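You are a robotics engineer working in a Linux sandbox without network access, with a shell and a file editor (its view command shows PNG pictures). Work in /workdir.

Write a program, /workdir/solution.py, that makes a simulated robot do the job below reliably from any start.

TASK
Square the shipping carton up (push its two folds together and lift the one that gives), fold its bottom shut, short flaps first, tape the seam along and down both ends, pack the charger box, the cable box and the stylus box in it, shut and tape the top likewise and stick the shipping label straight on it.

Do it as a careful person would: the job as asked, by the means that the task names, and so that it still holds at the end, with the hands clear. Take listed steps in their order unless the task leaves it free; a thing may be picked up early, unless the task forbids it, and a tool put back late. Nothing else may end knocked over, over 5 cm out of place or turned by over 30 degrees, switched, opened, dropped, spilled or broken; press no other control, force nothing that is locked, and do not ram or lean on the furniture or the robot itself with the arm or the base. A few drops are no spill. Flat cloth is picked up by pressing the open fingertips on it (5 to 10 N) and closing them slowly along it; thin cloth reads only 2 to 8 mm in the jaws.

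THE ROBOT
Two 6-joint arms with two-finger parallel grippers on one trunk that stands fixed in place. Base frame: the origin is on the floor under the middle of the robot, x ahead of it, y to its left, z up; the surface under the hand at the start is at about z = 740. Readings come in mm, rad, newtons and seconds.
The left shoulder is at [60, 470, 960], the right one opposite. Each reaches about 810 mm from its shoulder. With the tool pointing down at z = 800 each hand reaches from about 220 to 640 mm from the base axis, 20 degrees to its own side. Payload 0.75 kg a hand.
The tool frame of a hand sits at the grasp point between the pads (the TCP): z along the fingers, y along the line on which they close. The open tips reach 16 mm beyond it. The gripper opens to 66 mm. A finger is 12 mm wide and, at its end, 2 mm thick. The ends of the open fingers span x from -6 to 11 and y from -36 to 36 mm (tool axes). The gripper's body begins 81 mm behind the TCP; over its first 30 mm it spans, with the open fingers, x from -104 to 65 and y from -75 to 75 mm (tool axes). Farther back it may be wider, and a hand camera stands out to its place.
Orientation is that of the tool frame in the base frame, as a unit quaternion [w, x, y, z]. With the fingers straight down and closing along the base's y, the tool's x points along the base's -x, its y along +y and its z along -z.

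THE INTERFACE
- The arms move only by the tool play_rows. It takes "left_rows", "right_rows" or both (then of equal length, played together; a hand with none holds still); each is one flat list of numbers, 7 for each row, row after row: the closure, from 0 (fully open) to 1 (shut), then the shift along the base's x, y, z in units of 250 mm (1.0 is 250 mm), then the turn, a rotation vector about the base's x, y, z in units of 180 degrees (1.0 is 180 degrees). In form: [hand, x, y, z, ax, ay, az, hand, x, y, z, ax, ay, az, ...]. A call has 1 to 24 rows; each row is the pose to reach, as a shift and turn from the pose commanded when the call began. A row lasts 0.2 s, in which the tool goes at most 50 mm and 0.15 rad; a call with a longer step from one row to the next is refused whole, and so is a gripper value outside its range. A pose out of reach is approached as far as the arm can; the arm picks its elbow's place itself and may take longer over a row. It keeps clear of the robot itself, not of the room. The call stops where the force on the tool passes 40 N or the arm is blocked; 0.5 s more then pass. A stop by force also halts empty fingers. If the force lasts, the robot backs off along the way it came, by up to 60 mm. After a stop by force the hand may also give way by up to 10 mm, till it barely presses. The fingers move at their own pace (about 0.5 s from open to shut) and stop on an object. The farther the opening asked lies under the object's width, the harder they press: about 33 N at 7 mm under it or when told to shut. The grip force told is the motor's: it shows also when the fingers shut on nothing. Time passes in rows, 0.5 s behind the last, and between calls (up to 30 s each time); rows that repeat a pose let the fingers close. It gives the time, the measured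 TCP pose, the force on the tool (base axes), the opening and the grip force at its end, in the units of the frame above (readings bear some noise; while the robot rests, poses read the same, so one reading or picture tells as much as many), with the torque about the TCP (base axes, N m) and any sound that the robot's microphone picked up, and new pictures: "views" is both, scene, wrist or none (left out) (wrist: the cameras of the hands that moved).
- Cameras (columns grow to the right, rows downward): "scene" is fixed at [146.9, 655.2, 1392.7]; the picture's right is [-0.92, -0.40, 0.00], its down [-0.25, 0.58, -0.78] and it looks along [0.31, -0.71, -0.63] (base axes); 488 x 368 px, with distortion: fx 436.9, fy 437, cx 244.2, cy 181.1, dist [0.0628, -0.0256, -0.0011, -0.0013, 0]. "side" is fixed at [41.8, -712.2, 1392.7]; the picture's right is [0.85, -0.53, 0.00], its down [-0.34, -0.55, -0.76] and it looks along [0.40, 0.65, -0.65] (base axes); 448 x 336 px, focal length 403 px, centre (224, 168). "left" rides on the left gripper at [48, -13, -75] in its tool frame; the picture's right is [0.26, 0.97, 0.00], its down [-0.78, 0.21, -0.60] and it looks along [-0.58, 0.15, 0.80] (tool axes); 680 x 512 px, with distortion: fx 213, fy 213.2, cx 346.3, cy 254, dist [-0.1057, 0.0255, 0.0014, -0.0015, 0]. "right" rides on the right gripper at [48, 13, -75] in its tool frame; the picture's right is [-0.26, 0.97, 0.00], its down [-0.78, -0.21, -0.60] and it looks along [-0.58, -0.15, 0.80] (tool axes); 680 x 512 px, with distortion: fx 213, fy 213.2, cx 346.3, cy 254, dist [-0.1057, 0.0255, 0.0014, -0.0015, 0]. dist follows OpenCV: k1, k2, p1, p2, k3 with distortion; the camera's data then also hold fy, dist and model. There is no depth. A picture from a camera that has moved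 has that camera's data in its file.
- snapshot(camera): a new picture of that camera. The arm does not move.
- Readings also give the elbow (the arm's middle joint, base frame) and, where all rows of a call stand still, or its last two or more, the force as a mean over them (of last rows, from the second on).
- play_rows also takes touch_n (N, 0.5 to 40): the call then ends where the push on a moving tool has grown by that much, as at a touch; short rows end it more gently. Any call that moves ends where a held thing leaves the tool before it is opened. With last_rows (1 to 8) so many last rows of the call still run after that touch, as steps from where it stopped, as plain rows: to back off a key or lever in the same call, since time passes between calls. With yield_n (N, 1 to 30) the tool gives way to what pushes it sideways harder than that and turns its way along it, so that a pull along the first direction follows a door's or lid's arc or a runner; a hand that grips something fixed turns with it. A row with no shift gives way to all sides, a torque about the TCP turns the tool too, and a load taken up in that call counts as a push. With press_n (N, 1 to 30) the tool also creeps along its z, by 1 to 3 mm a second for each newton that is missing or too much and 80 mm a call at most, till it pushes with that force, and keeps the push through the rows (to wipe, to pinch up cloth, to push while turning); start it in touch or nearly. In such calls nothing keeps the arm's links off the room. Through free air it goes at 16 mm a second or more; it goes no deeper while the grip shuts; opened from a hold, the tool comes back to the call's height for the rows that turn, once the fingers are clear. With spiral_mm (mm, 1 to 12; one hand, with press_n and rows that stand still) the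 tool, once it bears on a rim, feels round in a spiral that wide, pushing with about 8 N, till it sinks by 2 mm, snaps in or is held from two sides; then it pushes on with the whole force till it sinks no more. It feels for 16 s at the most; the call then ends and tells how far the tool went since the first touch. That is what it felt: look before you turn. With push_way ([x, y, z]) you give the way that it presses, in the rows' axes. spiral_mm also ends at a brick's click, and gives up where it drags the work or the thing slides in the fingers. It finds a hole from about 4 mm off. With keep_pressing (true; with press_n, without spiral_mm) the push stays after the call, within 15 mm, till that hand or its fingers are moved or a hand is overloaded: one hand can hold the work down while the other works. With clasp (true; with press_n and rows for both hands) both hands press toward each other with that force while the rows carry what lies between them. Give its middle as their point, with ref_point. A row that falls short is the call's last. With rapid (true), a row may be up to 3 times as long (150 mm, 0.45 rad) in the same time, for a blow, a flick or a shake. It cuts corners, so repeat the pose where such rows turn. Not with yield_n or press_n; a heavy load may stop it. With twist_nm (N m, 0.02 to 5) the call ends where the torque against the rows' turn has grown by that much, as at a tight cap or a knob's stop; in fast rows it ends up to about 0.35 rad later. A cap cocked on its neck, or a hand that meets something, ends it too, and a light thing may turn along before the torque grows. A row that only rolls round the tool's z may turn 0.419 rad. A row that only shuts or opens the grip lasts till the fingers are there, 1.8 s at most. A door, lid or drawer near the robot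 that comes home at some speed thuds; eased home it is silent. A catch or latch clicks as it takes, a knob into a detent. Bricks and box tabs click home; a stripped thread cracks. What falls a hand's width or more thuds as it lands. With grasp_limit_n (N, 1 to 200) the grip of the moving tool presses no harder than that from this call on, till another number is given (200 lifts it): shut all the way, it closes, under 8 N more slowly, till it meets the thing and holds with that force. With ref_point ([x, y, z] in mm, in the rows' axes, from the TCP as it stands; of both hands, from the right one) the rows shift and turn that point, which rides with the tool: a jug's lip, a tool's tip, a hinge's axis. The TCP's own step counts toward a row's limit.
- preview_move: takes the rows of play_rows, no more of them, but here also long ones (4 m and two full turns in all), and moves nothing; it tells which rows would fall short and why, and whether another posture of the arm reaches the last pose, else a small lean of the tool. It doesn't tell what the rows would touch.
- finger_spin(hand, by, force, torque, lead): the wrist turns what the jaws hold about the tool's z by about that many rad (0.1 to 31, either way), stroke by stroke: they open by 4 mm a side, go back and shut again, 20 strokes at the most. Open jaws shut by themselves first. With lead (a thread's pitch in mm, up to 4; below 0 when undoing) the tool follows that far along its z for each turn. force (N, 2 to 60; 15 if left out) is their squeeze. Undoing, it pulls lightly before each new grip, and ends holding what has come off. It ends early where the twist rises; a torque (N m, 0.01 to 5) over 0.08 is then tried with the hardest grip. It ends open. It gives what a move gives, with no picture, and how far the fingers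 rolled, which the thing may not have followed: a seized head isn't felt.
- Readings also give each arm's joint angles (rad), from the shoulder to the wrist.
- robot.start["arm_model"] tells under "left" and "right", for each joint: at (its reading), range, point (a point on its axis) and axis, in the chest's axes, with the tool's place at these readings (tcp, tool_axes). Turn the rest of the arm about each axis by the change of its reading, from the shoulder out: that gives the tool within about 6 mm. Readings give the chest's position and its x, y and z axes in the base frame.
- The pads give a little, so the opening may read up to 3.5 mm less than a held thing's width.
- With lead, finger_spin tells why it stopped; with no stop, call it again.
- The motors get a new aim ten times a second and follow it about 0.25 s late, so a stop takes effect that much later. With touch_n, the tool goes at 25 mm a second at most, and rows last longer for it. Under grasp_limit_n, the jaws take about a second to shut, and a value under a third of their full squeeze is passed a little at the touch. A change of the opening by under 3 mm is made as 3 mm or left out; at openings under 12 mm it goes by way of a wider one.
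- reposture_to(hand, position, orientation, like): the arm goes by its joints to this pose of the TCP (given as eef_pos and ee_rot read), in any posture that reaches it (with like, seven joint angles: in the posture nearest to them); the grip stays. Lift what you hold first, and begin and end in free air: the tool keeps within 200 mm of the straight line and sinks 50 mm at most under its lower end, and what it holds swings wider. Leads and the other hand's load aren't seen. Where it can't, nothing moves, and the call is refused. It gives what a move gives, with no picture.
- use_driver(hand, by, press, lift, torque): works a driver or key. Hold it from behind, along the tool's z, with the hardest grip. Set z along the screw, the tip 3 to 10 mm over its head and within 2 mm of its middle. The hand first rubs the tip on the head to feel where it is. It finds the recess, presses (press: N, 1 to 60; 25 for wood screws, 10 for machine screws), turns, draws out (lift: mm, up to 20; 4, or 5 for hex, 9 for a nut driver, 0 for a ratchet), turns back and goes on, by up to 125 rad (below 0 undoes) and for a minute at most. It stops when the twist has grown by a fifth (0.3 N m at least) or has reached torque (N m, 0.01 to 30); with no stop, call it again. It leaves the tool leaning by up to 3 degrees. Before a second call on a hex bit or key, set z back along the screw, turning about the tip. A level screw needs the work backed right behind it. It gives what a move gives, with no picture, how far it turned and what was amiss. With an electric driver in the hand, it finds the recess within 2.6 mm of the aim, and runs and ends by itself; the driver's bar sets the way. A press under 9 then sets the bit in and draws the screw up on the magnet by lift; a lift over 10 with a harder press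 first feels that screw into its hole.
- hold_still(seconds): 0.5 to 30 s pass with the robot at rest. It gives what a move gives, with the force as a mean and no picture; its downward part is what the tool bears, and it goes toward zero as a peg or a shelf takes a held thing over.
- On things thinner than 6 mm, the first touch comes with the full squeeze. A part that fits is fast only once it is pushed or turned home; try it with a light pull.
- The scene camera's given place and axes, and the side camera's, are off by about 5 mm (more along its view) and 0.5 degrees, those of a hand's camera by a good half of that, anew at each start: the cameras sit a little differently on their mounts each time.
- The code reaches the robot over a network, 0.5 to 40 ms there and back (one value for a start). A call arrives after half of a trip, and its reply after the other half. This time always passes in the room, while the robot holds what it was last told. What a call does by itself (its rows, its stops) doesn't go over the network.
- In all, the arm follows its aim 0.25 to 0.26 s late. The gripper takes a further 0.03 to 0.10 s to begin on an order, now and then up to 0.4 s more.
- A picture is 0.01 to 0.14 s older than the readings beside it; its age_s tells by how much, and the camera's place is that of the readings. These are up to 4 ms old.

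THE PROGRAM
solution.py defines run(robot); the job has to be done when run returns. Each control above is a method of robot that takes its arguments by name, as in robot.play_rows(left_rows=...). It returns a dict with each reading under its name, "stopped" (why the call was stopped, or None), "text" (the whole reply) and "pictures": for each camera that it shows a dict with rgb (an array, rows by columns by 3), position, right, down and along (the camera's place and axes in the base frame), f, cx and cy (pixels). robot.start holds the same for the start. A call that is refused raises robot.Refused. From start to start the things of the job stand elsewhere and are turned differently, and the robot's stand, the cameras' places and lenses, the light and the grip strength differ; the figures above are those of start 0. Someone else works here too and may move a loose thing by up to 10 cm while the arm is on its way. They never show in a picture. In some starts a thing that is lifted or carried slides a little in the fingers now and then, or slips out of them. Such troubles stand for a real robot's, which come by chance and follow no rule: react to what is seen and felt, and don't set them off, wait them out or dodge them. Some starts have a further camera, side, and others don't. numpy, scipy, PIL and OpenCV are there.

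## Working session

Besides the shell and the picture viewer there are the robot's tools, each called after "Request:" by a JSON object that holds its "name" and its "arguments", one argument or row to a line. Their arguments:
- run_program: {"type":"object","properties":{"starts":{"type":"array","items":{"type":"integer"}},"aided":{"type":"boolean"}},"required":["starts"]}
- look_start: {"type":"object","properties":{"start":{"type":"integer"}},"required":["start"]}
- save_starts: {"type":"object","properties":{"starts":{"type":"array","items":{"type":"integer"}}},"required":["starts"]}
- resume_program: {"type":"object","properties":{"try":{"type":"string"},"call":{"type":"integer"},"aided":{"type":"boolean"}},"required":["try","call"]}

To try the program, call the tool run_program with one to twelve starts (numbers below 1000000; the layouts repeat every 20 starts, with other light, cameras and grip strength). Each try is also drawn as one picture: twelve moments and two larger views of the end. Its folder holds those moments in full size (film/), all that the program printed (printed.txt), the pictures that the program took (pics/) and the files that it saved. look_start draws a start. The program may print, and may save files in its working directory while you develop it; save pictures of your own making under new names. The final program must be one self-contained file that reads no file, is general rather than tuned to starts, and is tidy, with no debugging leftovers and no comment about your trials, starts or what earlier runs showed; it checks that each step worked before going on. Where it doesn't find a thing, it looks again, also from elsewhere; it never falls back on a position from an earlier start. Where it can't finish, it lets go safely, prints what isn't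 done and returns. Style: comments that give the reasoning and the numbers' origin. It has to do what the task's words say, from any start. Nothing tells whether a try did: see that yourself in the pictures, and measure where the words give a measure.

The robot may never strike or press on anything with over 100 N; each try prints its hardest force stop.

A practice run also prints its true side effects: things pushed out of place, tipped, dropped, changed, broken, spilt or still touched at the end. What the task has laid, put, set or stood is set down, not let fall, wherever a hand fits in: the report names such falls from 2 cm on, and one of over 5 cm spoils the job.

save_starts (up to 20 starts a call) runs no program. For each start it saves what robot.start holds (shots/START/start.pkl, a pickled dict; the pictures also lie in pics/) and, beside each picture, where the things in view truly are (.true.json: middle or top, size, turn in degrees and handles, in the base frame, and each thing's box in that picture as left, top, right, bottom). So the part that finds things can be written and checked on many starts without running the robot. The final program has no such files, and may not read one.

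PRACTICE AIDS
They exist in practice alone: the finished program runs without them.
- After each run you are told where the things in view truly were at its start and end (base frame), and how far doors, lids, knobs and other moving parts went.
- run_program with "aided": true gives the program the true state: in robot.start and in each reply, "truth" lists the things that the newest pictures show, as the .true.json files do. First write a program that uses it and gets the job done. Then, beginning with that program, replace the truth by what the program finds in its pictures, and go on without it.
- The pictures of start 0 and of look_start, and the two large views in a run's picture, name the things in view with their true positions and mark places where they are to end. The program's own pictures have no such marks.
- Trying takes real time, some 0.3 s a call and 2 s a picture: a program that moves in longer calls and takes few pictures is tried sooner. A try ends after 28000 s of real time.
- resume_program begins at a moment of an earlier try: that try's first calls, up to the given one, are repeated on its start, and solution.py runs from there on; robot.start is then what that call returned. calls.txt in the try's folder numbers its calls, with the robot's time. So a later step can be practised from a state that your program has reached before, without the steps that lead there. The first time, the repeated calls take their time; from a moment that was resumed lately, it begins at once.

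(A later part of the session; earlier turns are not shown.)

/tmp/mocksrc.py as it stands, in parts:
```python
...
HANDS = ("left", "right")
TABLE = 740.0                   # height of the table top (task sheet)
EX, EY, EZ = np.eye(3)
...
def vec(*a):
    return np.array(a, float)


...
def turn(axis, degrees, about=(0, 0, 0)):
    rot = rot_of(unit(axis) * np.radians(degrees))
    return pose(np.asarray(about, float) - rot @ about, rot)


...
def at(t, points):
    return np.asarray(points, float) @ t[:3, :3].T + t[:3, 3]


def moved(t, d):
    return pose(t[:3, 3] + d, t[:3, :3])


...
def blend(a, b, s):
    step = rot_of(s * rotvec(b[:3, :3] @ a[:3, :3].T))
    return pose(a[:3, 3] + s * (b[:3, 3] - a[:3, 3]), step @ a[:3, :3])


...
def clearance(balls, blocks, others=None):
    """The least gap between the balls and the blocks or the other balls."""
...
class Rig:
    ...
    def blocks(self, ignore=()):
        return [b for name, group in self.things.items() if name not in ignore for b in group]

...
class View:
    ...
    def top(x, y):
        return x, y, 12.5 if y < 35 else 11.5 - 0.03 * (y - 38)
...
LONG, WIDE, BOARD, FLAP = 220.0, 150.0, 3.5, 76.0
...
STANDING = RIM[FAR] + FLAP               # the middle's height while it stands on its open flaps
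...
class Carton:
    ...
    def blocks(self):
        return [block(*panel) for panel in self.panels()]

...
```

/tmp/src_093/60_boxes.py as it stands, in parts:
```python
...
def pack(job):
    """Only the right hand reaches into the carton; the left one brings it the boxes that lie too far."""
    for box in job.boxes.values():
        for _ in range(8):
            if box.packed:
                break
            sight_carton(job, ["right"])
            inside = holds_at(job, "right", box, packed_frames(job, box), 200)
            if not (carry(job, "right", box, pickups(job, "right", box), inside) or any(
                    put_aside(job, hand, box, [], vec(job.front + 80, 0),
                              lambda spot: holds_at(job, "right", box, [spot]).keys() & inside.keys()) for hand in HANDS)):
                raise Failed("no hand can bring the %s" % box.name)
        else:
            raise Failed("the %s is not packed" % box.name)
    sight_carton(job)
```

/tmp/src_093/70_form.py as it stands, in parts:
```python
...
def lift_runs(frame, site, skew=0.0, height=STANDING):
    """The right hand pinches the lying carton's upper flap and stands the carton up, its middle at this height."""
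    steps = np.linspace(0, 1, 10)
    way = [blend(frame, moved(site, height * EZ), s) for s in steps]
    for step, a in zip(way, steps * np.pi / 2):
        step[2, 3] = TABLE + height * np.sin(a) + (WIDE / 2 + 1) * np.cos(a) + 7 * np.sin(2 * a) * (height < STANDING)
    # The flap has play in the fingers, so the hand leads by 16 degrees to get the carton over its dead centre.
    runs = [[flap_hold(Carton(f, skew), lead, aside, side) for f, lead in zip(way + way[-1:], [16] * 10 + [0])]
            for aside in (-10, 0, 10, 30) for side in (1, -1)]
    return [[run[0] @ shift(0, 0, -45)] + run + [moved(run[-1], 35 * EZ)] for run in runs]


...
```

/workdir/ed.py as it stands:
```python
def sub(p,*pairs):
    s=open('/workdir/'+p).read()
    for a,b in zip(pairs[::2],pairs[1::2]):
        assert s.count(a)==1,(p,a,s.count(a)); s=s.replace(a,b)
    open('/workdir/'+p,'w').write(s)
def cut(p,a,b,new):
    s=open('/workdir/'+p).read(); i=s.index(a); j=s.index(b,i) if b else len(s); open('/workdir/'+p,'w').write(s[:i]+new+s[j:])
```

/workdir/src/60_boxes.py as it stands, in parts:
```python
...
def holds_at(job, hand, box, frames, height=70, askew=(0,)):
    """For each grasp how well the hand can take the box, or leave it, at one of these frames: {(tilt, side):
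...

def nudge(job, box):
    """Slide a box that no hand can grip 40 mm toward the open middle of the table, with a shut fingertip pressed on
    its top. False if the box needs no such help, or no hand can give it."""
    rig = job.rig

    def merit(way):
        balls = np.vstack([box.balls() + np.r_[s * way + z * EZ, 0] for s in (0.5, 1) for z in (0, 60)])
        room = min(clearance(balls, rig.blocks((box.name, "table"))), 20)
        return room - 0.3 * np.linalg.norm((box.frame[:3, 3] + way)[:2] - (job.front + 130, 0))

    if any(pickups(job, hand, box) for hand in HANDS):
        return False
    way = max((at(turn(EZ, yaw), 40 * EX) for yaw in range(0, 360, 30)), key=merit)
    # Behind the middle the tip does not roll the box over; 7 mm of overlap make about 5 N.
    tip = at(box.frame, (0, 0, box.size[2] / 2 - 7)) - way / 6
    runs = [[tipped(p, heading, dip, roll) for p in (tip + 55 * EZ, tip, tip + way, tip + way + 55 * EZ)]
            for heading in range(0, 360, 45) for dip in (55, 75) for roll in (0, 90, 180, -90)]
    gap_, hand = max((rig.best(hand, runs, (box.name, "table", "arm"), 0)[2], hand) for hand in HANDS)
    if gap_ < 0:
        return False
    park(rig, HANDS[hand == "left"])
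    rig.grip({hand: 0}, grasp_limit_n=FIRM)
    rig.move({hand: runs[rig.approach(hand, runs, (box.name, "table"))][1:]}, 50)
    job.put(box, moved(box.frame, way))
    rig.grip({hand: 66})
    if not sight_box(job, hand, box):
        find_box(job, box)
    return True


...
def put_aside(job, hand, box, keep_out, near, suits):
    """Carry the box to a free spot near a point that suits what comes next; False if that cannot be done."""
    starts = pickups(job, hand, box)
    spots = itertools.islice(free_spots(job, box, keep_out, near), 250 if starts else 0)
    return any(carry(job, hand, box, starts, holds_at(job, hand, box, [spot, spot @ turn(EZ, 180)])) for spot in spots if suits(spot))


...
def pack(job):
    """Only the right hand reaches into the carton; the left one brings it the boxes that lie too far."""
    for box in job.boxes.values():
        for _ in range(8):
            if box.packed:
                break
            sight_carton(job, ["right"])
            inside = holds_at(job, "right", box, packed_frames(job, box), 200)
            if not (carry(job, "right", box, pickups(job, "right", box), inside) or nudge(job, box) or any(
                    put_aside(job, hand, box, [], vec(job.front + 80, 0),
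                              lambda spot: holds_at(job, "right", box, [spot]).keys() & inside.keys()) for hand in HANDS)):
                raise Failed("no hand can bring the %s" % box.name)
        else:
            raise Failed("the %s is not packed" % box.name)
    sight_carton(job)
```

```bash
cd /workdir && python3 - <<'E'
from ed import *
sub('src/70_form.py',
'''    way = [blend(frame, moved(site, height * EZ), s) for s in steps]
    for step, a in zip(way, steps * np.pi / 2):
        step[2, 3] = TABLE + height * np.sin(a) + (WIDE / 2 + 1) * np.cos(a) + 7 * np.sin(2 * a) * (height < STANDING)
''','''    way = [blend(frame @ turn(EY, 90), site, s) @ turn(EY, 90 * s - 90) for s in steps]
    # Its lower edge has to slide, and would jam if it were pressed on the table; so it passes up to 8 mm above.
    for step, a in zip(way, steps * np.pi / 2):
        step[2, 3] = TABLE + height * np.sin(a) + (WIDE / 2 + 1) * np.cos(a) + 8 * np.sin(2 * a)
''')
cut('src/60_boxes.py','def nudge','    # Behind the middle','''def nudge(job, box):
    """Slide a box that no hand can carry 40 mm toward the open middle of the table, with a shut fingertip pressed on
    its top. False if it lies there already, or no hand gets at it."""
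    rig, to_middle = job.rig, vec(job.front + 110, 30, box.frame[2, 3]) - box.frame[:3, 3]

    def merit(way):
        balls = np.vstack([box.balls() + np.r_[s * way + z * EZ, 0] for s in (0.5, 1) for z in (0, 60)])
        return min(clearance(balls, rig.blocks((box.name, "table"))), 8) - 0.3 * np.linalg.norm(to_middle - way)

    if np.linalg.norm(to_middle) < 25:
        return False
    way = max((at(turn(EZ, yaw), 40 * EX) for yaw in range(0, 360, 30)), key=merit)
''')
sub('src/60_boxes.py','''inside) or nudge(job, box) or any(
                    put_aside(job, hand, box, [], vec(job.front + 80, 0),
                              lambda spot: holds_at(job, "right", box, [spot]).keys() & inside.keys()) for hand in HANDS)):''',
'''inside) or any(
                    put_aside(job, hand, box, [], vec(job.front + 80, 0),
                              lambda spot: holds_at(job, "right", box, [spot]).keys() & inside.keys()) for hand in HANDS)
                    or nudge(job, box)):''')
E
./mk20 | cut -c1-200 | grep -v "ok \[\]"; grep -c "of 64" /tmp/mock*.txt | grep -v ":0"; cat go; ./go 2 runs/094_start23/state_151.pkl; awk '/^== 7/,/^== 8/' runs/094_start24/out.txt | grep -v "share\|approach" | cut -c1-170 | head -70
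```

```text
0 11s ok ["standing it up 8 right ['stand_up:1773', 'robot']"]
1 11s ok ["squaring the carton 6 left ['clear_away:1567', 'put_aside:1558', 'carry:1516', 'robot']", "standing it up 8 right ['stand_up:1773', 'robot']"]
2 16s ok ["standing it up 8 right ['stand_up:1773', 'robot']"]
4 11s ok ["standing it up 8 right ['stand_up:1773', 'robot']", "packing 6 right ['pack:1593', 'carry:1516', 'robot']"]
7 16s ok ["standing it up 7 right ['stand_up:1773', 'robot']"]
8 15s ok ["standing it up 8 right ['stand_up:1773', 'robot']", "packing 6 left ['pack:1593', 'put_aside:1558', 'carry:1524', 'robot']"]
9 16s ok ["standing it up 8 right ['stand_up:1773', 'robot']"]
11 14s ok ["packing 5 right ['pack:1593', 'carry:1516', 'robot']", "labelling 6 left ['stick_label:2410', 'lay_label:2396', 'robot']"]
14 14s ok ["standing it up 8 right ['stand_up:1773', 'robot']", "packing 3 right ['pack:1593', 'carry:1516', 'robot']"]
15 19s ok ["standing it up 8 right ['stand_up:1773', 'robot']", "labelling 3 left ['stick_label:2410', 'lay_label:2396', 'robot']"]
17 23s ok ["standing it up 5 right ['stand_up:1772', 'robot']"]
19 12s ok ["standing it up 8 right ['stand_up:1773', 'robot']", "packing 8 right ['pack:1593', 'carry:1516', 'robot']"]
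/tmp/mock10.txt:4
/tmp/mock15.txt:1
/tmp/mock7.txt:1
#!/bin/bash
# go LAST [state.pkl] : build the pipeline (steps < LAST) with the logging harness (real perception)
cd /workdir
{ cat src/*.py exp/h.py exp/go.py exp/chk.py $MORE; echo "LAST=$1"; python3 -c "
import sys
print('STATE=',repr(open(sys.argv[1],'rb').read()) if len(sys.argv)>1 else None)" $2; } > solution.py
python3 -m py_compile solution.py && rm -rf __pycache__
== 7 packing
#514 sight_carton [ 396. -203.  792.] y14 err [   1    4    0    0    0 -179] skew 2 (2) [-20   1 -21  10] ([-23   8 -22   0])
   carry left stylus box (-10, -1) 0 merits 15 15 [280.   0.]
#518 sight_box err 2 5 0.6 (160, 32, 22)
#521 sight_box err 3 3 0.3 (160, 32, 22)
#537 sight_carton [ 397. -202.  792.] y14 err [   1    5    0    0    0 -179] skew 3 (2) [-20   1 -22   9] ([-23   8 -22   0])
   carry right stylus box (10, -1) 0 merits 14 5 [ 371. -208.]
#542 sight_box err -9 3 1.1 (160, 32, 22)
   inside stylus box 81.0
#565 find_box err 7 -1 0.2 (160, 32, 22)
#570 sight_carton [ 397. -201.  792.] y14 err [   2    5    0    0    0 -179] skew 3 (2) [-21   2 -22   9] ([-23   8 -22   0])
   carry right stylus box (10, -1) 0 merits 14 6 [ 372. -207.]
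#574 sight_box err -10 3 1.1 (160, 32, 22)
   inside stylus box 189.0
#597 find_box err 6 -1 0.4 (160, 32, 22)
#602 sight_carton [ 397. -202.  792.] y14 err [   2    4    0    0    0 -179] skew 2 (2) [-20   1 -22   9] ([-23   8 -22   0])
   carry right stylus box (10, -1) 0 merits 14 5 [ 372. -208.]
#606 sight_box err -12 3 0.8 (160, 32, 22)
   inside stylus box 81.0
#629 find_box err 6 -2 -0.5 (160, 32, 22)
#634 sight_carton [ 398. -201.  792.] y13 err [   2    5    0    0    0 -179] skew 3 (2) [-22   2 -22   8] ([-23   8 -22   0])
   carry right stylus box (10, -1) 0 merits 14 6 [ 372. -207.]
#638 sight_box err -10 3 0.8 (160, 32, 22)
   inside stylus box 180.0
#661 find_box err 6 -0 1.1 (160, 32, 22)
#666 sight_carton [ 398. -201.  792.] y13 err [   3    6    0    0    0 -179] skew 3 (2) [-21   2 -22   8] ([-23   8 -22   0])
   carry right stylus box (10, -1) 0 merits 14 6 [ 373. -207.]
#670 sight_box err -11 4 1.1 (160, 32, 22)
   inside stylus box 36.0
#693 find_box err 6 -1 0.6 (160, 32, 22)
#698 sight_carton [ 397. -202.  792.] y14 err [   2    5    0    0    0 -179] skew 3 (2) [-20   2 -22   9] ([-23   8 -22   0])
   carry right stylus box (10, -1) 0 merits 14 5 [ 372. -208.]
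#702 sight_box err -13 2 1.1 (160, 32, 22)
   inside stylus box 81.0
#725 find_box err 4 -1 0.1 (160, 32, 22)
#730 sight_carton [ 397. -201.  792.] y14 err [   2    5    0    0    0 -179] skew 3 (2) [-22   2 -22   9] ([-23   8 -22   0])
   carry right stylus box (10, -1) 0 merits 14 6 [ 372. -207.]
#734 sight_box err -7 2 0.4 (160, 32, 22)
#739 sight_box err -7 2 0.9 (160, 32, 22)
  #742 STOP stopped in row 4 (right hand): the held thing left the tool; the commanded pose is now the measured one
   inside stylus box 90.0
#766 find_box err 5 -0 0.9 (160, 32, 22)
Trouble with packing: the stylus box is not packed.
#766 TROUBLE Failed('the stylus box is not packed') work_at:2594 pack:1599
#766  l[ 312  385 1113] e[ 0 -1 -1] F[ 2 -1 -8] w39 r[ 309 -376 1112] e[-2 -2 -4] F[4 1 1] w66 C [ 321 -227  792] y103 t90 wall 87,87 b:90,91?,90,90? t:8,0,-23,-22
#775 sight_carton [ 397. -202.  792.] y14 err [   1    5    0    0    0 -179] skew 2 (2) [-20   1 -21   9] ([-23   8 -22   0])
#779 sight_carton [ 396. -203.  792.] y14 err [   1    4    0    0    0 -179] skew 3 (2) [-20   1 -22   9] ([-23   8 -22   0])
   carry right stylus box (10, -1) 0 merits 14 5 [ 371. -209.]
#784 sight_box err -11 3 0.4 (160, 32, 22)
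   inside stylus box 81.0
#807 find_box err 5 -1 -0.1 (160, 32, 22)
#812 sight_carton [ 397. -202.  792.] y14 err [   2    5    0    0    0 -179] skew 3 (2) [-20   1 -22   9] ([-23   8 -22   0])
   carry right stylus box (10, -1) 0 merits 14 5 [ 372. -208.]
#816 sight_box err -12 3 0.4 (160, 32, 22)
   inside stylus box 90.0
#839 find_box err 6 -1 0.2 (160, 22, 32)
#844 sight_carton [ 397. -202.  792.] y14 err [   2    4    0    0    0 -179] skew 3 (2) [-20   1 -22   9] ([-23   8 -22   0])
   carry right stylus box (10, -1) 0 merits 14 7 [ 372. -208.]
#848 sight_box err -19 3 3.7 (160, 22, 32)
   inside stylus box 108.0
#871 find_box err 5 1 0.8 (160, 32, 22)
#876 sight_carton [ 397. -202.  792.] y14 err [   2    5    0    0    0 -179] skew 3 (2) [-20   1 -22   9] ([-23   8 -22   0])
   carry right stylus box (10, -1) 0 merits 14 5 [ 371. -208.]
#880 sight_box err -11 4 -0.0 (160, 32, 22)
   inside stylus box 63.0
#903 find_box err 5 -1 0.1 (160, 22, 32)
#908 sight_carton [ 397. -202.  792.] y14 err [   2    5    0    0    0 -179] skew 3 (2) [-20   1 -22   9] ([-23   8 -22   0])
   carry right stylus box (10, -1) 0 merits 14 7 [ 372. -208.]
#912 sight_box err -20 3 3.9 (160, 22, 32)
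   inside stylus box 99.0
```

Request:
{"name": "resume_program", "arguments": {
  "try": "094_start23",
  "call": 151,
  "aided": true
}}

```text
start 23: the program ran to its end; ended at 299 s after 2 calls; force stops 0; side effects: none; picture: runs/095_start23/film.png
truly, at the start (base frame, mm): shipping carton middle [452.0, -180.0, 742.0], turned -109.0 degrees; charger box middle [494.0, -3.0, 758.0], turned -95.0 degrees; shipping carton inside top [410.0, -166.0, 818.0], turned -109.0 degrees; cable box middle [555.0, 233.0, 752.0], turned 54.0 degrees; stylus box middle [392.0, 131.0, 751.0], turned -102.0 degrees; shipping label middle [624.0, 64.0, 815.0], turned -88.0 degrees; shipping carton left bottom flap middle [383.0, -120.0, 748.0], turned to 0.0 degrees (shut 90.0, open 0.0); shipping carton back bottom flap middle [320.0, -294.0, 751.0], turned to 0.0 degrees (shut 90.0, open 0.0); shipping carton front bottom flap middle [368.0, -152.0, 742.0], turned to 0.0 degrees (shut 90.0, open 0.0); shipping carton back wall middle [404.0, -323.0, 751.0], turned to 178.0 degrees (shut 90.0, open 0.0); shipping carton left wall middle [463.0, -147.0, 748.0], turned to 2.0 degrees (shut 90.0, open 0.0); shipping carton right bottom flap middle [313.0, -329.0, 744.0], turned to -0.0 degrees (shut 90.0, open 0.0); shipping carton right wall middle [393.0, -356.0, 744.0], turned to 2.0 degrees (shut 90.0, open 0.0); label feeder middle [650.0, 65.0, 777.0], turned -88.0 degrees; shipping carton back top flap middle [489.0, -351.0, 751.0], turned to 0.0 degrees (shut 90.0, open 0.0); shipping carton front top flap middle [536.0, -209.0, 742.0], turned to 0.0 degrees (shut 90.0, open 0.0)
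truly, at the end (base frame, mm): shipping carton middle [438.0, -196.0, 742.0], turned -101.0 degrees; charger box middle [402.0, 182.0, 758.0], turned -180.0 degrees; shipping carton inside top [394.0, -188.0, 818.0], turned -101.0 degrees; cable box middle [555.0, 233.0, 752.0], turned 54.0 degrees; stylus box middle [408.0, 262.0, 751.0], turned 2.0 degrees; shipping label middle [624.0, 64.0, 815.0], turned -88.0 degrees; shipping carton right wall middle [415.0, -317.0, 818.0], turned to 81.5 degrees (shut 90.0, open 0.0); shipping carton left bottom flap middle [373.0, -82.0, 818.0], turned to 0.9 degrees (shut 90.0, open 0.0); shipping carton right top flap middle [498.0, -333.0, 817.0], turned to -0.0 degrees (shut 90.0, open 0.0); shipping carton back wall middle [434.0, -218.0, 894.0], turned to 98.5 degrees (shut 90.0, open 0.0); shipping carton left wall middle [457.0, -97.0, 818.0], turned to 81.5 degrees (shut 90.0, open 0.0); shipping carton back top flap middle [521.0, -234.0, 894.0], turned to 0.0 degrees (shut 90.0, open 0.0); shipping carton right bottom flap middle [331.0, -301.0, 817.0], turned to -0.0 degrees (shut 90.0, open 0.0); shipping carton back bottom flap middle [346.0, -201.0, 894.0], turned to 0.0 degrees (shut 90.0, open 0.0); shipping carton left top flap middle [540.0, -113.0, 818.0], turned to 0.0 degrees (shut 90.0, open 0.0); red tape gun middle [554.0, -613.0, 769.0], turned 27.0 degrees
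truly, parts that move: shipping carton left bottom flap turns from 90 (shut) to 0 (open) degrees: 0 at the start, 0 to 1.5 on the way, 0.9 at the end; shipping carton back bottom flap turns from 90 (shut) to 0 (open) degrees: 0 at the start, 0 to 0 on the way, 0 at the end; shipping carton front bottom flap turns from 90 (shut) to 0 (open) degrees: 0 at the start, 0 to 0 on the way, 0 at the end; shipping carton back wall turns from 90 (shut) to 0 (open) degrees: 178 at the start, 45.9 to 178 on the way, 98.5 at the end; shipping carton left wall turns from 90 (shut) to 0 (open) degrees: 2 at the start, 2 to 134.1 on the way, 81.5 at the end; shipping carton right bottom flap turns from 90 (shut) to 0 (open) degrees: -0 at the start, -0 to -0 on the way, -0 at the end; shipping carton right wall turns from 90 (shut) to 0 (open) degrees: 2 at the start, 2 to 134.1 on the way, 81.5 at the end; shipping carton back top flap turns from 90 (shut) to 0 (open) degrees: 0 at the start, 0 to 0 on the way, 0 at the end
```

```bash
cd /workdir && ls && wc -l src/*.py && cat go && cat clean.py
```

```text
cal1.pkl
cal1.py
cal2.py
clean.py
dev.py
ed.py
exp
go
gt.py
hist.py
lay.py
layouts.pkl
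ld.py
mk.sh
mk20
mock.py
mont.py
o
oo
ot
pics
pv
runs
shots
solution.py
src
st14.pkl
start0
sv.py
tr.py
v
   170 src/10_geom.py
   332 src/20_motion.py
   215 src/30_view.py
   140 src/40_calibrate.py
    79 src/45_carton.py
   208 src/50_see.py
    77 src/55_see_carton.py
    45 src/56_see_held.py
   158 src/58_sight.py
   176 src/60_boxes.py
   433 src/70_form.py
   278 src/80_tape.py
   107 src/85_label.py
   191 src/90_run.py
  2609 total
#!/bin/bash
# go LAST [state.pkl] : build the pipeline (steps < LAST) with the logging harness (real perception)
cd /workdir
{ cat src/*.py exp/h.py exp/go.py exp/chk.py $MORE; echo "LAST=$1"; python3 -c "
import sys
print('STATE=',repr(open(sys.argv[1],'rb').read()) if len(sys.argv)>1 else None)" $2; } > solution.py
python3 -m py_compile solution.py && rm -rf __pycache__
"build the production file from src/ without the logging"
import glob,re,ast,sys
s=''.join(open(f).read() for f in sorted(glob.glob('/workdir/src/*.py')))
DBG=r'''(?:print\(['"]   |print\('site'|print\(len\(views\)|st\(|cs\(|watch_gun\(|watch_label\()'''
out=[]
for l in s.split('\n'):
    if re.match(r'\s*'+DBG,l): continue
    out.append(re.sub(r'; '+DBG+'.*$','',l))
s='\n'.join(out).lstrip('\n'); ast.parse(s)
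open(sys.argv[1] if len(sys.argv)>1 else '/workdir/solution.py','w').write(s)
print(len(out),'lines; prints:',[l.strip()[:60] for l in out if 'print(' in l],'long:',sum(len(l)>130 for l in out))
```

```bash
cd /workdir && cat src/90_run.py
```

```text
# -------------------------------------------------------------- the whole job

BOXES = {"stylus box": (160, 32, 22), "cable box": (96, 45, 24), "charger box": (80, 52, 36)}   # in packing order


class Box:
    def __init__(self, name):
        self.name, self.size, self.frame, self.packed = name, BOXES[name], None, False

    def balls(self):
        length, width, _ = self.size
        return np.c_[at(self.frame, np.outer(np.linspace(width - length, length - width, 5) / 2, EX)), np.full(5, width / 2)]


class Job:
    """What is known of the things on the table; it keeps the arms' obstacles in step."""

    def __init__(self, rig):
        self.rig = rig
        self.boxes = {name: Box(name) for name in BOXES}
        self.label = None
        self.carton = None          # till the flat carton is opened
        self.doubts = []            # how else the carton may stand, till it is seen again

    def put(self, box, frame):
        box.frame = frame
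        self.rig.things[box.name] = [block(frame, box.size)]

    def put_inside(self, box):
        box.packed = True
        self.rig.things.pop(box.name, None)

    def put_gun(self, frame):
        self.gun = frame
        roll_ = [block(frame @ shift(38, 10, 0) @ turn(EZ, yaw), (106, 44, 58)) for yaw in (0, 45, 90, 135)]
        self.rig.things["gun"] = roll_ + [block(frame, (130, 45, 58), (90, -37, 0)), block(frame, (200, 24, 34), (-53, -17.5, 0))]

    def put_label(self, frame):
        self.label = frame
        # Its glue takes hold of anything that brushes it, so it gets a margin, and nothing may pass under its free end.
        self.rig.things["label"] = [block(frame, (LABEL[0] + 14, LABEL[1] + 14, 82), (0, 0, -34))]
        self.rig.things["feeder"] = [block(frame, (118, 120, 75), (26, 0, -37.5))]

    def put_leaflet(self, frame):
        self.rig.things["leaflet"] = [block(frame @ shift(0, s * 48, 133) @ turn(EX, s * 20), (420, 4, 282)) for s in (-1, 1)]

    def lay_flat(self, frame):
        self.flat = frame
        self.rig.things.update({"carton": [block(frame, (254, 370, 24))], "flaps": [], "worked flaps": []})

    def set_carton(self, carton, worked=()):
        self.carton = carton
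        blocks = carton.blocks()
        self.rig.things["carton"] = blocks[:4] + blocks[8:]
        self.rig.things["flaps"] = [blocks[4 + k] for k in range(4) if k not in worked]
        self.rig.things["worked flaps"] = [blocks[4 + k] for k in worked]

    def expect(self, carton):
        self.doubts.append(self.carton)
        self.set_carton(carton)


def lying_room(job, flat):
    """The least gap that the flat carton has here. Its near flaps may overhang the table, but not its walls."""
    corners = at(flat, [(x, y, 10) for x in (-117, 0, 117) for y in (-175, -60, 60, 175)])
    return min(clearance(np.c_[corners, np.full(12, 10)], job.rig.blocks(("carton", "table", *BOXES))),
               corners[:, 0].min() - job.front + 55)


def squaring_room(job, flat):
    """The least gap that the hands and the carton have while it is squared here and stood up at the site."""
    rig, skip = job.rig, ("carton", "table", "arm", *BOXES)
    swing = at(flat, [(x, y, z) for x in (-117, 117) for y in (-35, 100, 185, 280) for z in (60, 110, 150)])
    room = min(lying_room(job, flat), clearance(np.c_[swing, np.full(len(swing), 10)], rig.blocks(skip)))
    for hand, runs, opening in (("left", pin_runs, 0), ("right", scoop_runs, 66),
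                                ("right", lambda f: lift_runs(lying(f).frame, job.site, -8), 24)):
        room = min(room, rig.best(hand, runs(flat), skip, opening)[2]) if room > 0 else room
    return room


def plan(job):
    """Choose the site, where the carton stands for all later work, and the place where it is squared: the nearest
    one that has room even if the carton misses it by 6 mm and 2 degrees. The carton has to lie about straight,
    since a stretched arm is too soft."""
    job.site = flat_pose(max(385, job.front + 110), -212, 10)
    if abs(yaw_of(job.flat)) < 13 and (room := squaring_room(job, job.flat)) > 2:
        return room, job.flat
    places = [flat_pose(x, y, yaw) for x in range(300, 460, 10) for y in range(-390, -150, 20)
              for yaw in (-10, 0, 10, np.clip(yaw_of(job.flat), -10, 10))]
    best = (-8, None)
    for place in sorted(places, key=lambda f: np.dot(gap(f, job.flat), (1, 150))):
        room = np.inf
        for miss in ((-6, 0, 2), (6, 0, -2), (6, 0, 2), (-6, 0, -2)):
            room = min(room, squaring_room(job, place @ flat_pose(*miss, 0))) if room > best[0] else room
        best = max(best, (room, place), key=lambda b: b[0])
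        if best[0] > 2:
            break
    if best[1] is None:
        raise Failed("no room to square the carton")
    return best


def make_room(job):
    room, place = plan(job)
    print('site', job.site[:2, 3], 'flat', job.flat[:2, 3], yaw_of(job.flat), 'place', place[:2, 3], yaw_of(place), room)
    clear_away(job, zones(place, job.site) + zones(job.flat, job.site)[:1])
    for attempt in range(10):
        sight_flat(job); print('   flat', job.flat[:2, 3], round(yaw_of(job.flat), 1))
        if squaring_room(job, job.flat) > np.clip(room, -1, 2) - 1 and (abs(yaw_of(job.flat)) < 14 or attempt > 4):
            return clear_away(job, zones(job.flat, job.site))
        if not (gap(job.flat, place)[1] > 0.04 and swivel(job, place)):
            drag(job, place)
    raise Failed("the flat carton did not come to its place")


def square(job):
    """The carton's walls spring back, so they have to rest at 70 degrees at least."""
    for press in (0, 2, 3, 3):
        angle = 90 + job.carton.skew if job.carton else 0
        if angle > 70:
            return
        if job.carton:
            flat = job.carton.frame @ inv(lying(np.eye(4), angle).frame)
            job.flat = flat_pose(*flat[:2, 3], yaw_of(flat))
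        if angle < 12:
            job.carton = None
            job.lay_flat(job.flat)
            make_room(job)
        open_up(job, angle if job.carton else 2, press)
        sight_carton(job)
    raise Failed("the carton does not stay open")


def back_off(job):
    """After a mishap the gun goes back to its place, and the hands let go and draw back the way they point."""
    rig = job.rig
    for hand, arm in reversed(rig.arms.items()):
        with contextlib.suppress(Failed, rig.robot.Refused):
            if len(arm.load) == len(GUN_BALLS) and arm.width > 12:
                rig.line({hand: moved(arm.goal, vec(0, -40, max(TABLE + 420 - arm.goal[2, 3], 0)))})
                return_gun(job)
        with contextlib.suppress(Failed, rig.robot.Refused):
            arm.load = NO_LOAD
            rig.grip({hand: min(arm.width + 14, 66)}, grasp_limit_n=FIRM)
            if arm.goal[2, 3] < TABLE + 280:
                rig.line({hand: arm.goal @ shift(0, 0, -55)})
                rig.line({hand: moved(arm.goal, 50 * EZ)})
    for doubt in job.doubts:
        rig.things["carton"] += doubt.blocks()
    for hand in HANDS:
        with contextlib.suppress(Failed, rig.robot.Refused):
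            park(rig, hand)
    if job.carton and "gun" not in rig.things:
        with contextlib.suppress(Failed, rig.robot.Refused):
            seek_gun(job)


def finish(job):
    for hand in HANDS:
        park(job.rig, hand)


STEPS = [("finding the things", survey), ("squaring the carton", square), ("standing it up", stand_up),
         ("folding the bottom shut", fold_shut), ("taping the bottom", tape), ("turning it over", turn_over),
         ("opening the top", splay), ("packing", pack), ("folding the top shut", fold_shut), ("taping the top", tape),
         ("labelling", stick_label), ("clearing the hands", finish)]


def work_at(job, name, step, attempts=7):
    """Each step goes on from what the cameras show, so after a mishap it is simply begun again."""
    for attempt in range(attempts):
        try:
            if attempt and job.carton:
                sight_carton(job)
            step(job)
            return True
        except Exception as trouble:
            print("Trouble with %s: %s." % (name, trouble))
            back_off(job)
    return False


def run(robot):
    job = Job(Rig(robot))
    for k, step in enumerate(STEPS):
        if not work_at(job, *step):
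            print("Not done: " + ", ".join(name for name, _ in STEPS[k:-1]) + ".")
            return
    print("The carton is packed, taped and labelled.")
```

```bash
cd /workdir && cat src/60_boxes.py
```

```text
# ------------------------------------------------------------------ the boxes

CONTACT = (2, 0, 12)        # the fingers toe in, so they hold at this point of the tool frame
GENTLE, FIRM = 12, 200      # grip limits in N: for the light boxes, and none


def grasp_on(box, tilt, side):
    """The tool in the box's frame: from above across its width, the tips 13 mm down its sides."""
    return shift(0, 0, box.size[2] / 2 - 9) @ turn(EY, tilt) @ aim((0, 0, 0), -EZ, side * EY) @ pose(-vec(*CONTACT))


def holds_at(job, hand, box, frames, height=70, askew=(0,)):
    """For each grasp how well the hand can take the box, or leave it, at one of these frames: {(tilt, side):
    (merit, joint angles above it, the frame, the opening)}. Jaws that close askew turn the box their way."""
    rig, found = job.rig, {}
    for tilt, side, frame, yaw in itertools.product((0, 10, -10, 20, -20, 30, -30, 45, -45), (1, -1), frames, askew):
        frame, opening = frame @ turn(EZ, yaw), min(box.size[1] + 16 + abs(yaw), 66)
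        tool = frame @ grasp_on(box, tilt, side)
        merit, q, room = rig.rate(hand, [moved(tool, height * EZ), tool], (box.name, "arm"), opening - 9 * (height > 70), 9)
        merit -= 0.05 * abs(tilt)
        if room > -3 and merit > found.get((tilt, side), (-np.inf,))[0]:
            found[tilt, side] = merit, q, frame, opening
    return found


def pickups(job, hand, box):
    return holds_at(job, hand, box, [box.frame]) or holds_at(job, hand, box, [box.frame], askew=(25, -25))


def nudge(job, box):
    """Slide a box that no hand can carry 40 mm toward the open middle of the table, with a shut fingertip pressed on
    its top. False if it lies there already, or no hand gets at it."""
    rig, to_middle = job.rig, vec(job.front + 110, 30, box.frame[2, 3]) - box.frame[:3, 3]

    def merit(way):
        balls = np.vstack([box.balls() + np.r_[s * way + z * EZ, 0] for s in (0.5, 1) for z in (0, 60)])
        return min(clearance(balls, rig.blocks((box.name, "table"))), 8) - 0.3 * np.linalg.norm(to_middle - way)

    if np.linalg.norm(to_middle) < 25:
        return False
    way = max((at(turn(EZ, yaw), 40 * EX) for yaw in range(0, 360, 30)), key=merit)
    # Behind the middle the tip does not roll the box over; 7 mm of overlap make about 5 N.
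    tip = at(box.frame, (0, 0, box.size[2] / 2 - 7)) - way / 6
    runs = [[tipped(p, heading, dip, roll) for p in (tip + 55 * EZ, tip, tip + way, tip + way + 55 * EZ)]
            for heading in range(0, 360, 45) for dip in (55, 75) for roll in (0, 90, 180, -90)]
    gap_, hand = max((rig.best(hand, runs, (box.name, "table", "arm"), 0)[2], hand) for hand in HANDS)
    if gap_ < 0:
        return False
    park(rig, HANDS[hand == "left"])
    rig.grip({hand: 0}, grasp_limit_n=FIRM)
    rig.move({hand: runs[rig.approach(hand, runs, (box.name, "table"))][1:]}, 50)
    job.put(box, moved(box.frame, way))
    rig.grip({hand: 66})
    if not sight_box(job, hand, box):
        find_box(job, box)
    return True


def free_spots(job, box, keep_out, near):
    """Places on the table with room for the box and the fingers, those nearest to a point first."""
    blocks = job.rig.blocks((box.name, "table")) + keep_out
    length, width, height = box.size
    balls = np.outer(np.linspace(width - length, length - width, 5) / 2, EX)
    spots = [flat_pose(x, y, yaw, TABLE + height / 2) for x in range(220, 600, 20) for y in range(-160, 440, 20)
             for yaw in (0, 45, 90, 135)]
    for spot in sorted(spots, key=lambda s: np.linalg.norm(s[:2, 3] - near)):
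        centres = at(spot, balls)
        if (min(centres[:, 0].min() - job.front, job.left_edge - centres[:, 1].max()) > width / 2 + 10
                and clearance(np.c_[centres, np.full(5, width / 2 + 18)], blocks) > 0):
            yield spot


def carry(job, hand, box, starts, ends):
    """Take the box and set it down, by the best grasp that both ends allow; False if there is none.
    If the box has moved or gets lost, it is looked for anew."""
    rig, arm = job.rig, job.rig.arms[hand]
    if not starts.keys() & ends.keys():
        return False
    way = max(starts.keys() & ends.keys(), key=lambda k: starts[k][0] + ends[k][0] - 2 * np.abs(starts[k][1] - ends[k][1]).sum())
    (_, above, seen, opening), (_, over, end, _), grasp, planned = starts[way], ends[way], grasp_on(box, *way), box.frame
    print('   carry',hand,box.name,way,round(yaw_of(inv(planned)@seen)),'merits %.0f %.0f'%(starts[way][0],ends[way][0]),end[:2,3].round())
    park(rig, HANDS[hand == "left"])
    rig.grip({hand: 66}, grasp_limit_n=FIRM)
    rig.travel(hand, above)
    # The second look comes at the last moment, with the fingertips just over the box.
    for height in (27, 0):
        if not sight_box(job, hand, box) or np.any(np.array(gap(planned, box.frame)) > (15, 0.2)):
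            return lost(job, hand, box)
        arm.opening = opening
        rig.move({hand: moved(box.frame @ inv(planned) @ seen @ grasp, height * EZ)}, 60, rest=3)
        if height:
            rig.settle(hand)
    rig.grip({hand: 0}, grasp_limit_n=GENTLE)
    del rig.things[box.name]
    arm.load = np.c_[at(inv(grasp) @ inv(box.frame), box.balls()[:, :3]), box.balls()[:, 3]]
    taken = arm.goal
    try:
        rig.move({hand: moved(taken, 70 * EZ)})
        rig.travel(hand, over)
        rig.move({hand: moved(end @ grasp, 25 * EZ)})
        rig.settle(hand)
    except Failed:
        if arm.width > 12:
            rig.travel(hand, above)
            end, over = taken @ inv(grasp), above
    if arm.width < 12:
        job.put(box, box.frame)
        return lost(job, hand, box)
    rig.line({hand: end @ grasp}, 50)
    rig.grip({hand: box.size[1] + 7}, grasp_limit_n=FIRM)
    arm.load = NO_LOAD
    job.put(box, flat_pose(*end[:2, 3], yaw_of(end), end[2, 3]))
    rig.move({hand: arm.true(over)})
    if job.carton and np.all(np.abs(at(inv(job.carton.frame), end[:3, 3])) < (WIDE / 2, LONG / 2, TOP)):
        find_box(job, box)
    return True


def lost(job, hand, box):
    arm = job.rig.arms[hand]
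    arm.load = NO_LOAD
    job.rig.grip({hand: 66}, grasp_limit_n=FIRM)
    job.rig.move({hand: moved(arm.goal, max(TABLE + 85 - arm.goal[2, 3], 0) * EZ)})
    find_box(job, box)
    return True


def put_aside(job, hand, box, keep_out, near, suits):
    """Carry the box to a free spot near a point that suits what comes next; False if that cannot be done."""
    starts = pickups(job, hand, box)
    spots = itertools.islice(free_spots(job, box, keep_out, near), 250 if starts else 0)
    return any(carry(job, hand, box, starts, holds_at(job, hand, box, [spot, spot @ turn(EZ, 180)])) for spot in spots if suits(spot))


def clear_away(job, keep_out):
    """Move the boxes that lie in the zones of the work to the left part of the table; the right hand brings to the
    middle those that the left one does not reach. Later the carton would bar the way to them."""
    for _ in range(12):
        in_way = [box for box in job.boxes.values() if clearance(box.balls(), keep_out) < 0 or not pickups(job, "left", box)]
        in_way.sort(key=lambda box: -box.frame[1, 3])
        if not (any(put_aside(job, "left", box, keep_out, vec(job.front + 120, 260), lambda spot: True) for box in in_way)
                or any(put_aside(job, "right", box, [], vec(job.front + 80, 0), lambda spot: holds_at(job, "left", box, [spot]))
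                       for box in in_way if not pickups(job, "left", box))
                or any(nudge(job, box) for box in in_way)):
            return


def packed_frames(job, box):
    """Where a box is let go. The stylus and cable boxes lie side by side and the charger box across both, which
    leaves the short flaps room to swing. Off the middle the hand leans, to keep its body between the flaps."""
    floor = job.carton.frame @ shift(0, 0, -RIM[LEFT] + 4 + box.size[2] / 2)
    if box.name == "charger box":
        return [floor @ shift(0, 0, job.boxes["cable box"].size[2]) @ turn(EZ, yaw) for yaw in (0, 180)]
    side = -1 if box.name == "stylus box" else 1
    return [floor @ shift(26 * side, 0, box.size[1] / 2 * np.sin(np.radians(lean)))
            @ turn(EY, -side * lean) @ turn(EZ, yaw) for lean in (8, 13) for yaw in (90, -90)]


def pack(job):
    """Only the right hand reaches into the carton; the left one brings it the boxes that lie too far."""
    for box in job.boxes.values():
        for _ in range(8):
            if box.packed:
                break
            sight_carton(job, ["right"])
            inside = holds_at(job, "right", box, packed_frames(job, box), 200)
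            if not (carry(job, "right", box, pickups(job, "right", box), inside) or any(
                    put_aside(job, hand, box, [], vec(job.front + 80, 0),
                              lambda spot: holds_at(job, "right", box, [spot]).keys() & inside.keys()) for hand in HANDS)
                    or nudge(job, box)):
                raise Failed("no hand can bring the %s" % box.name)
        else:
            raise Failed("the %s is not packed" % box.name)
    sight_carton(job)
```

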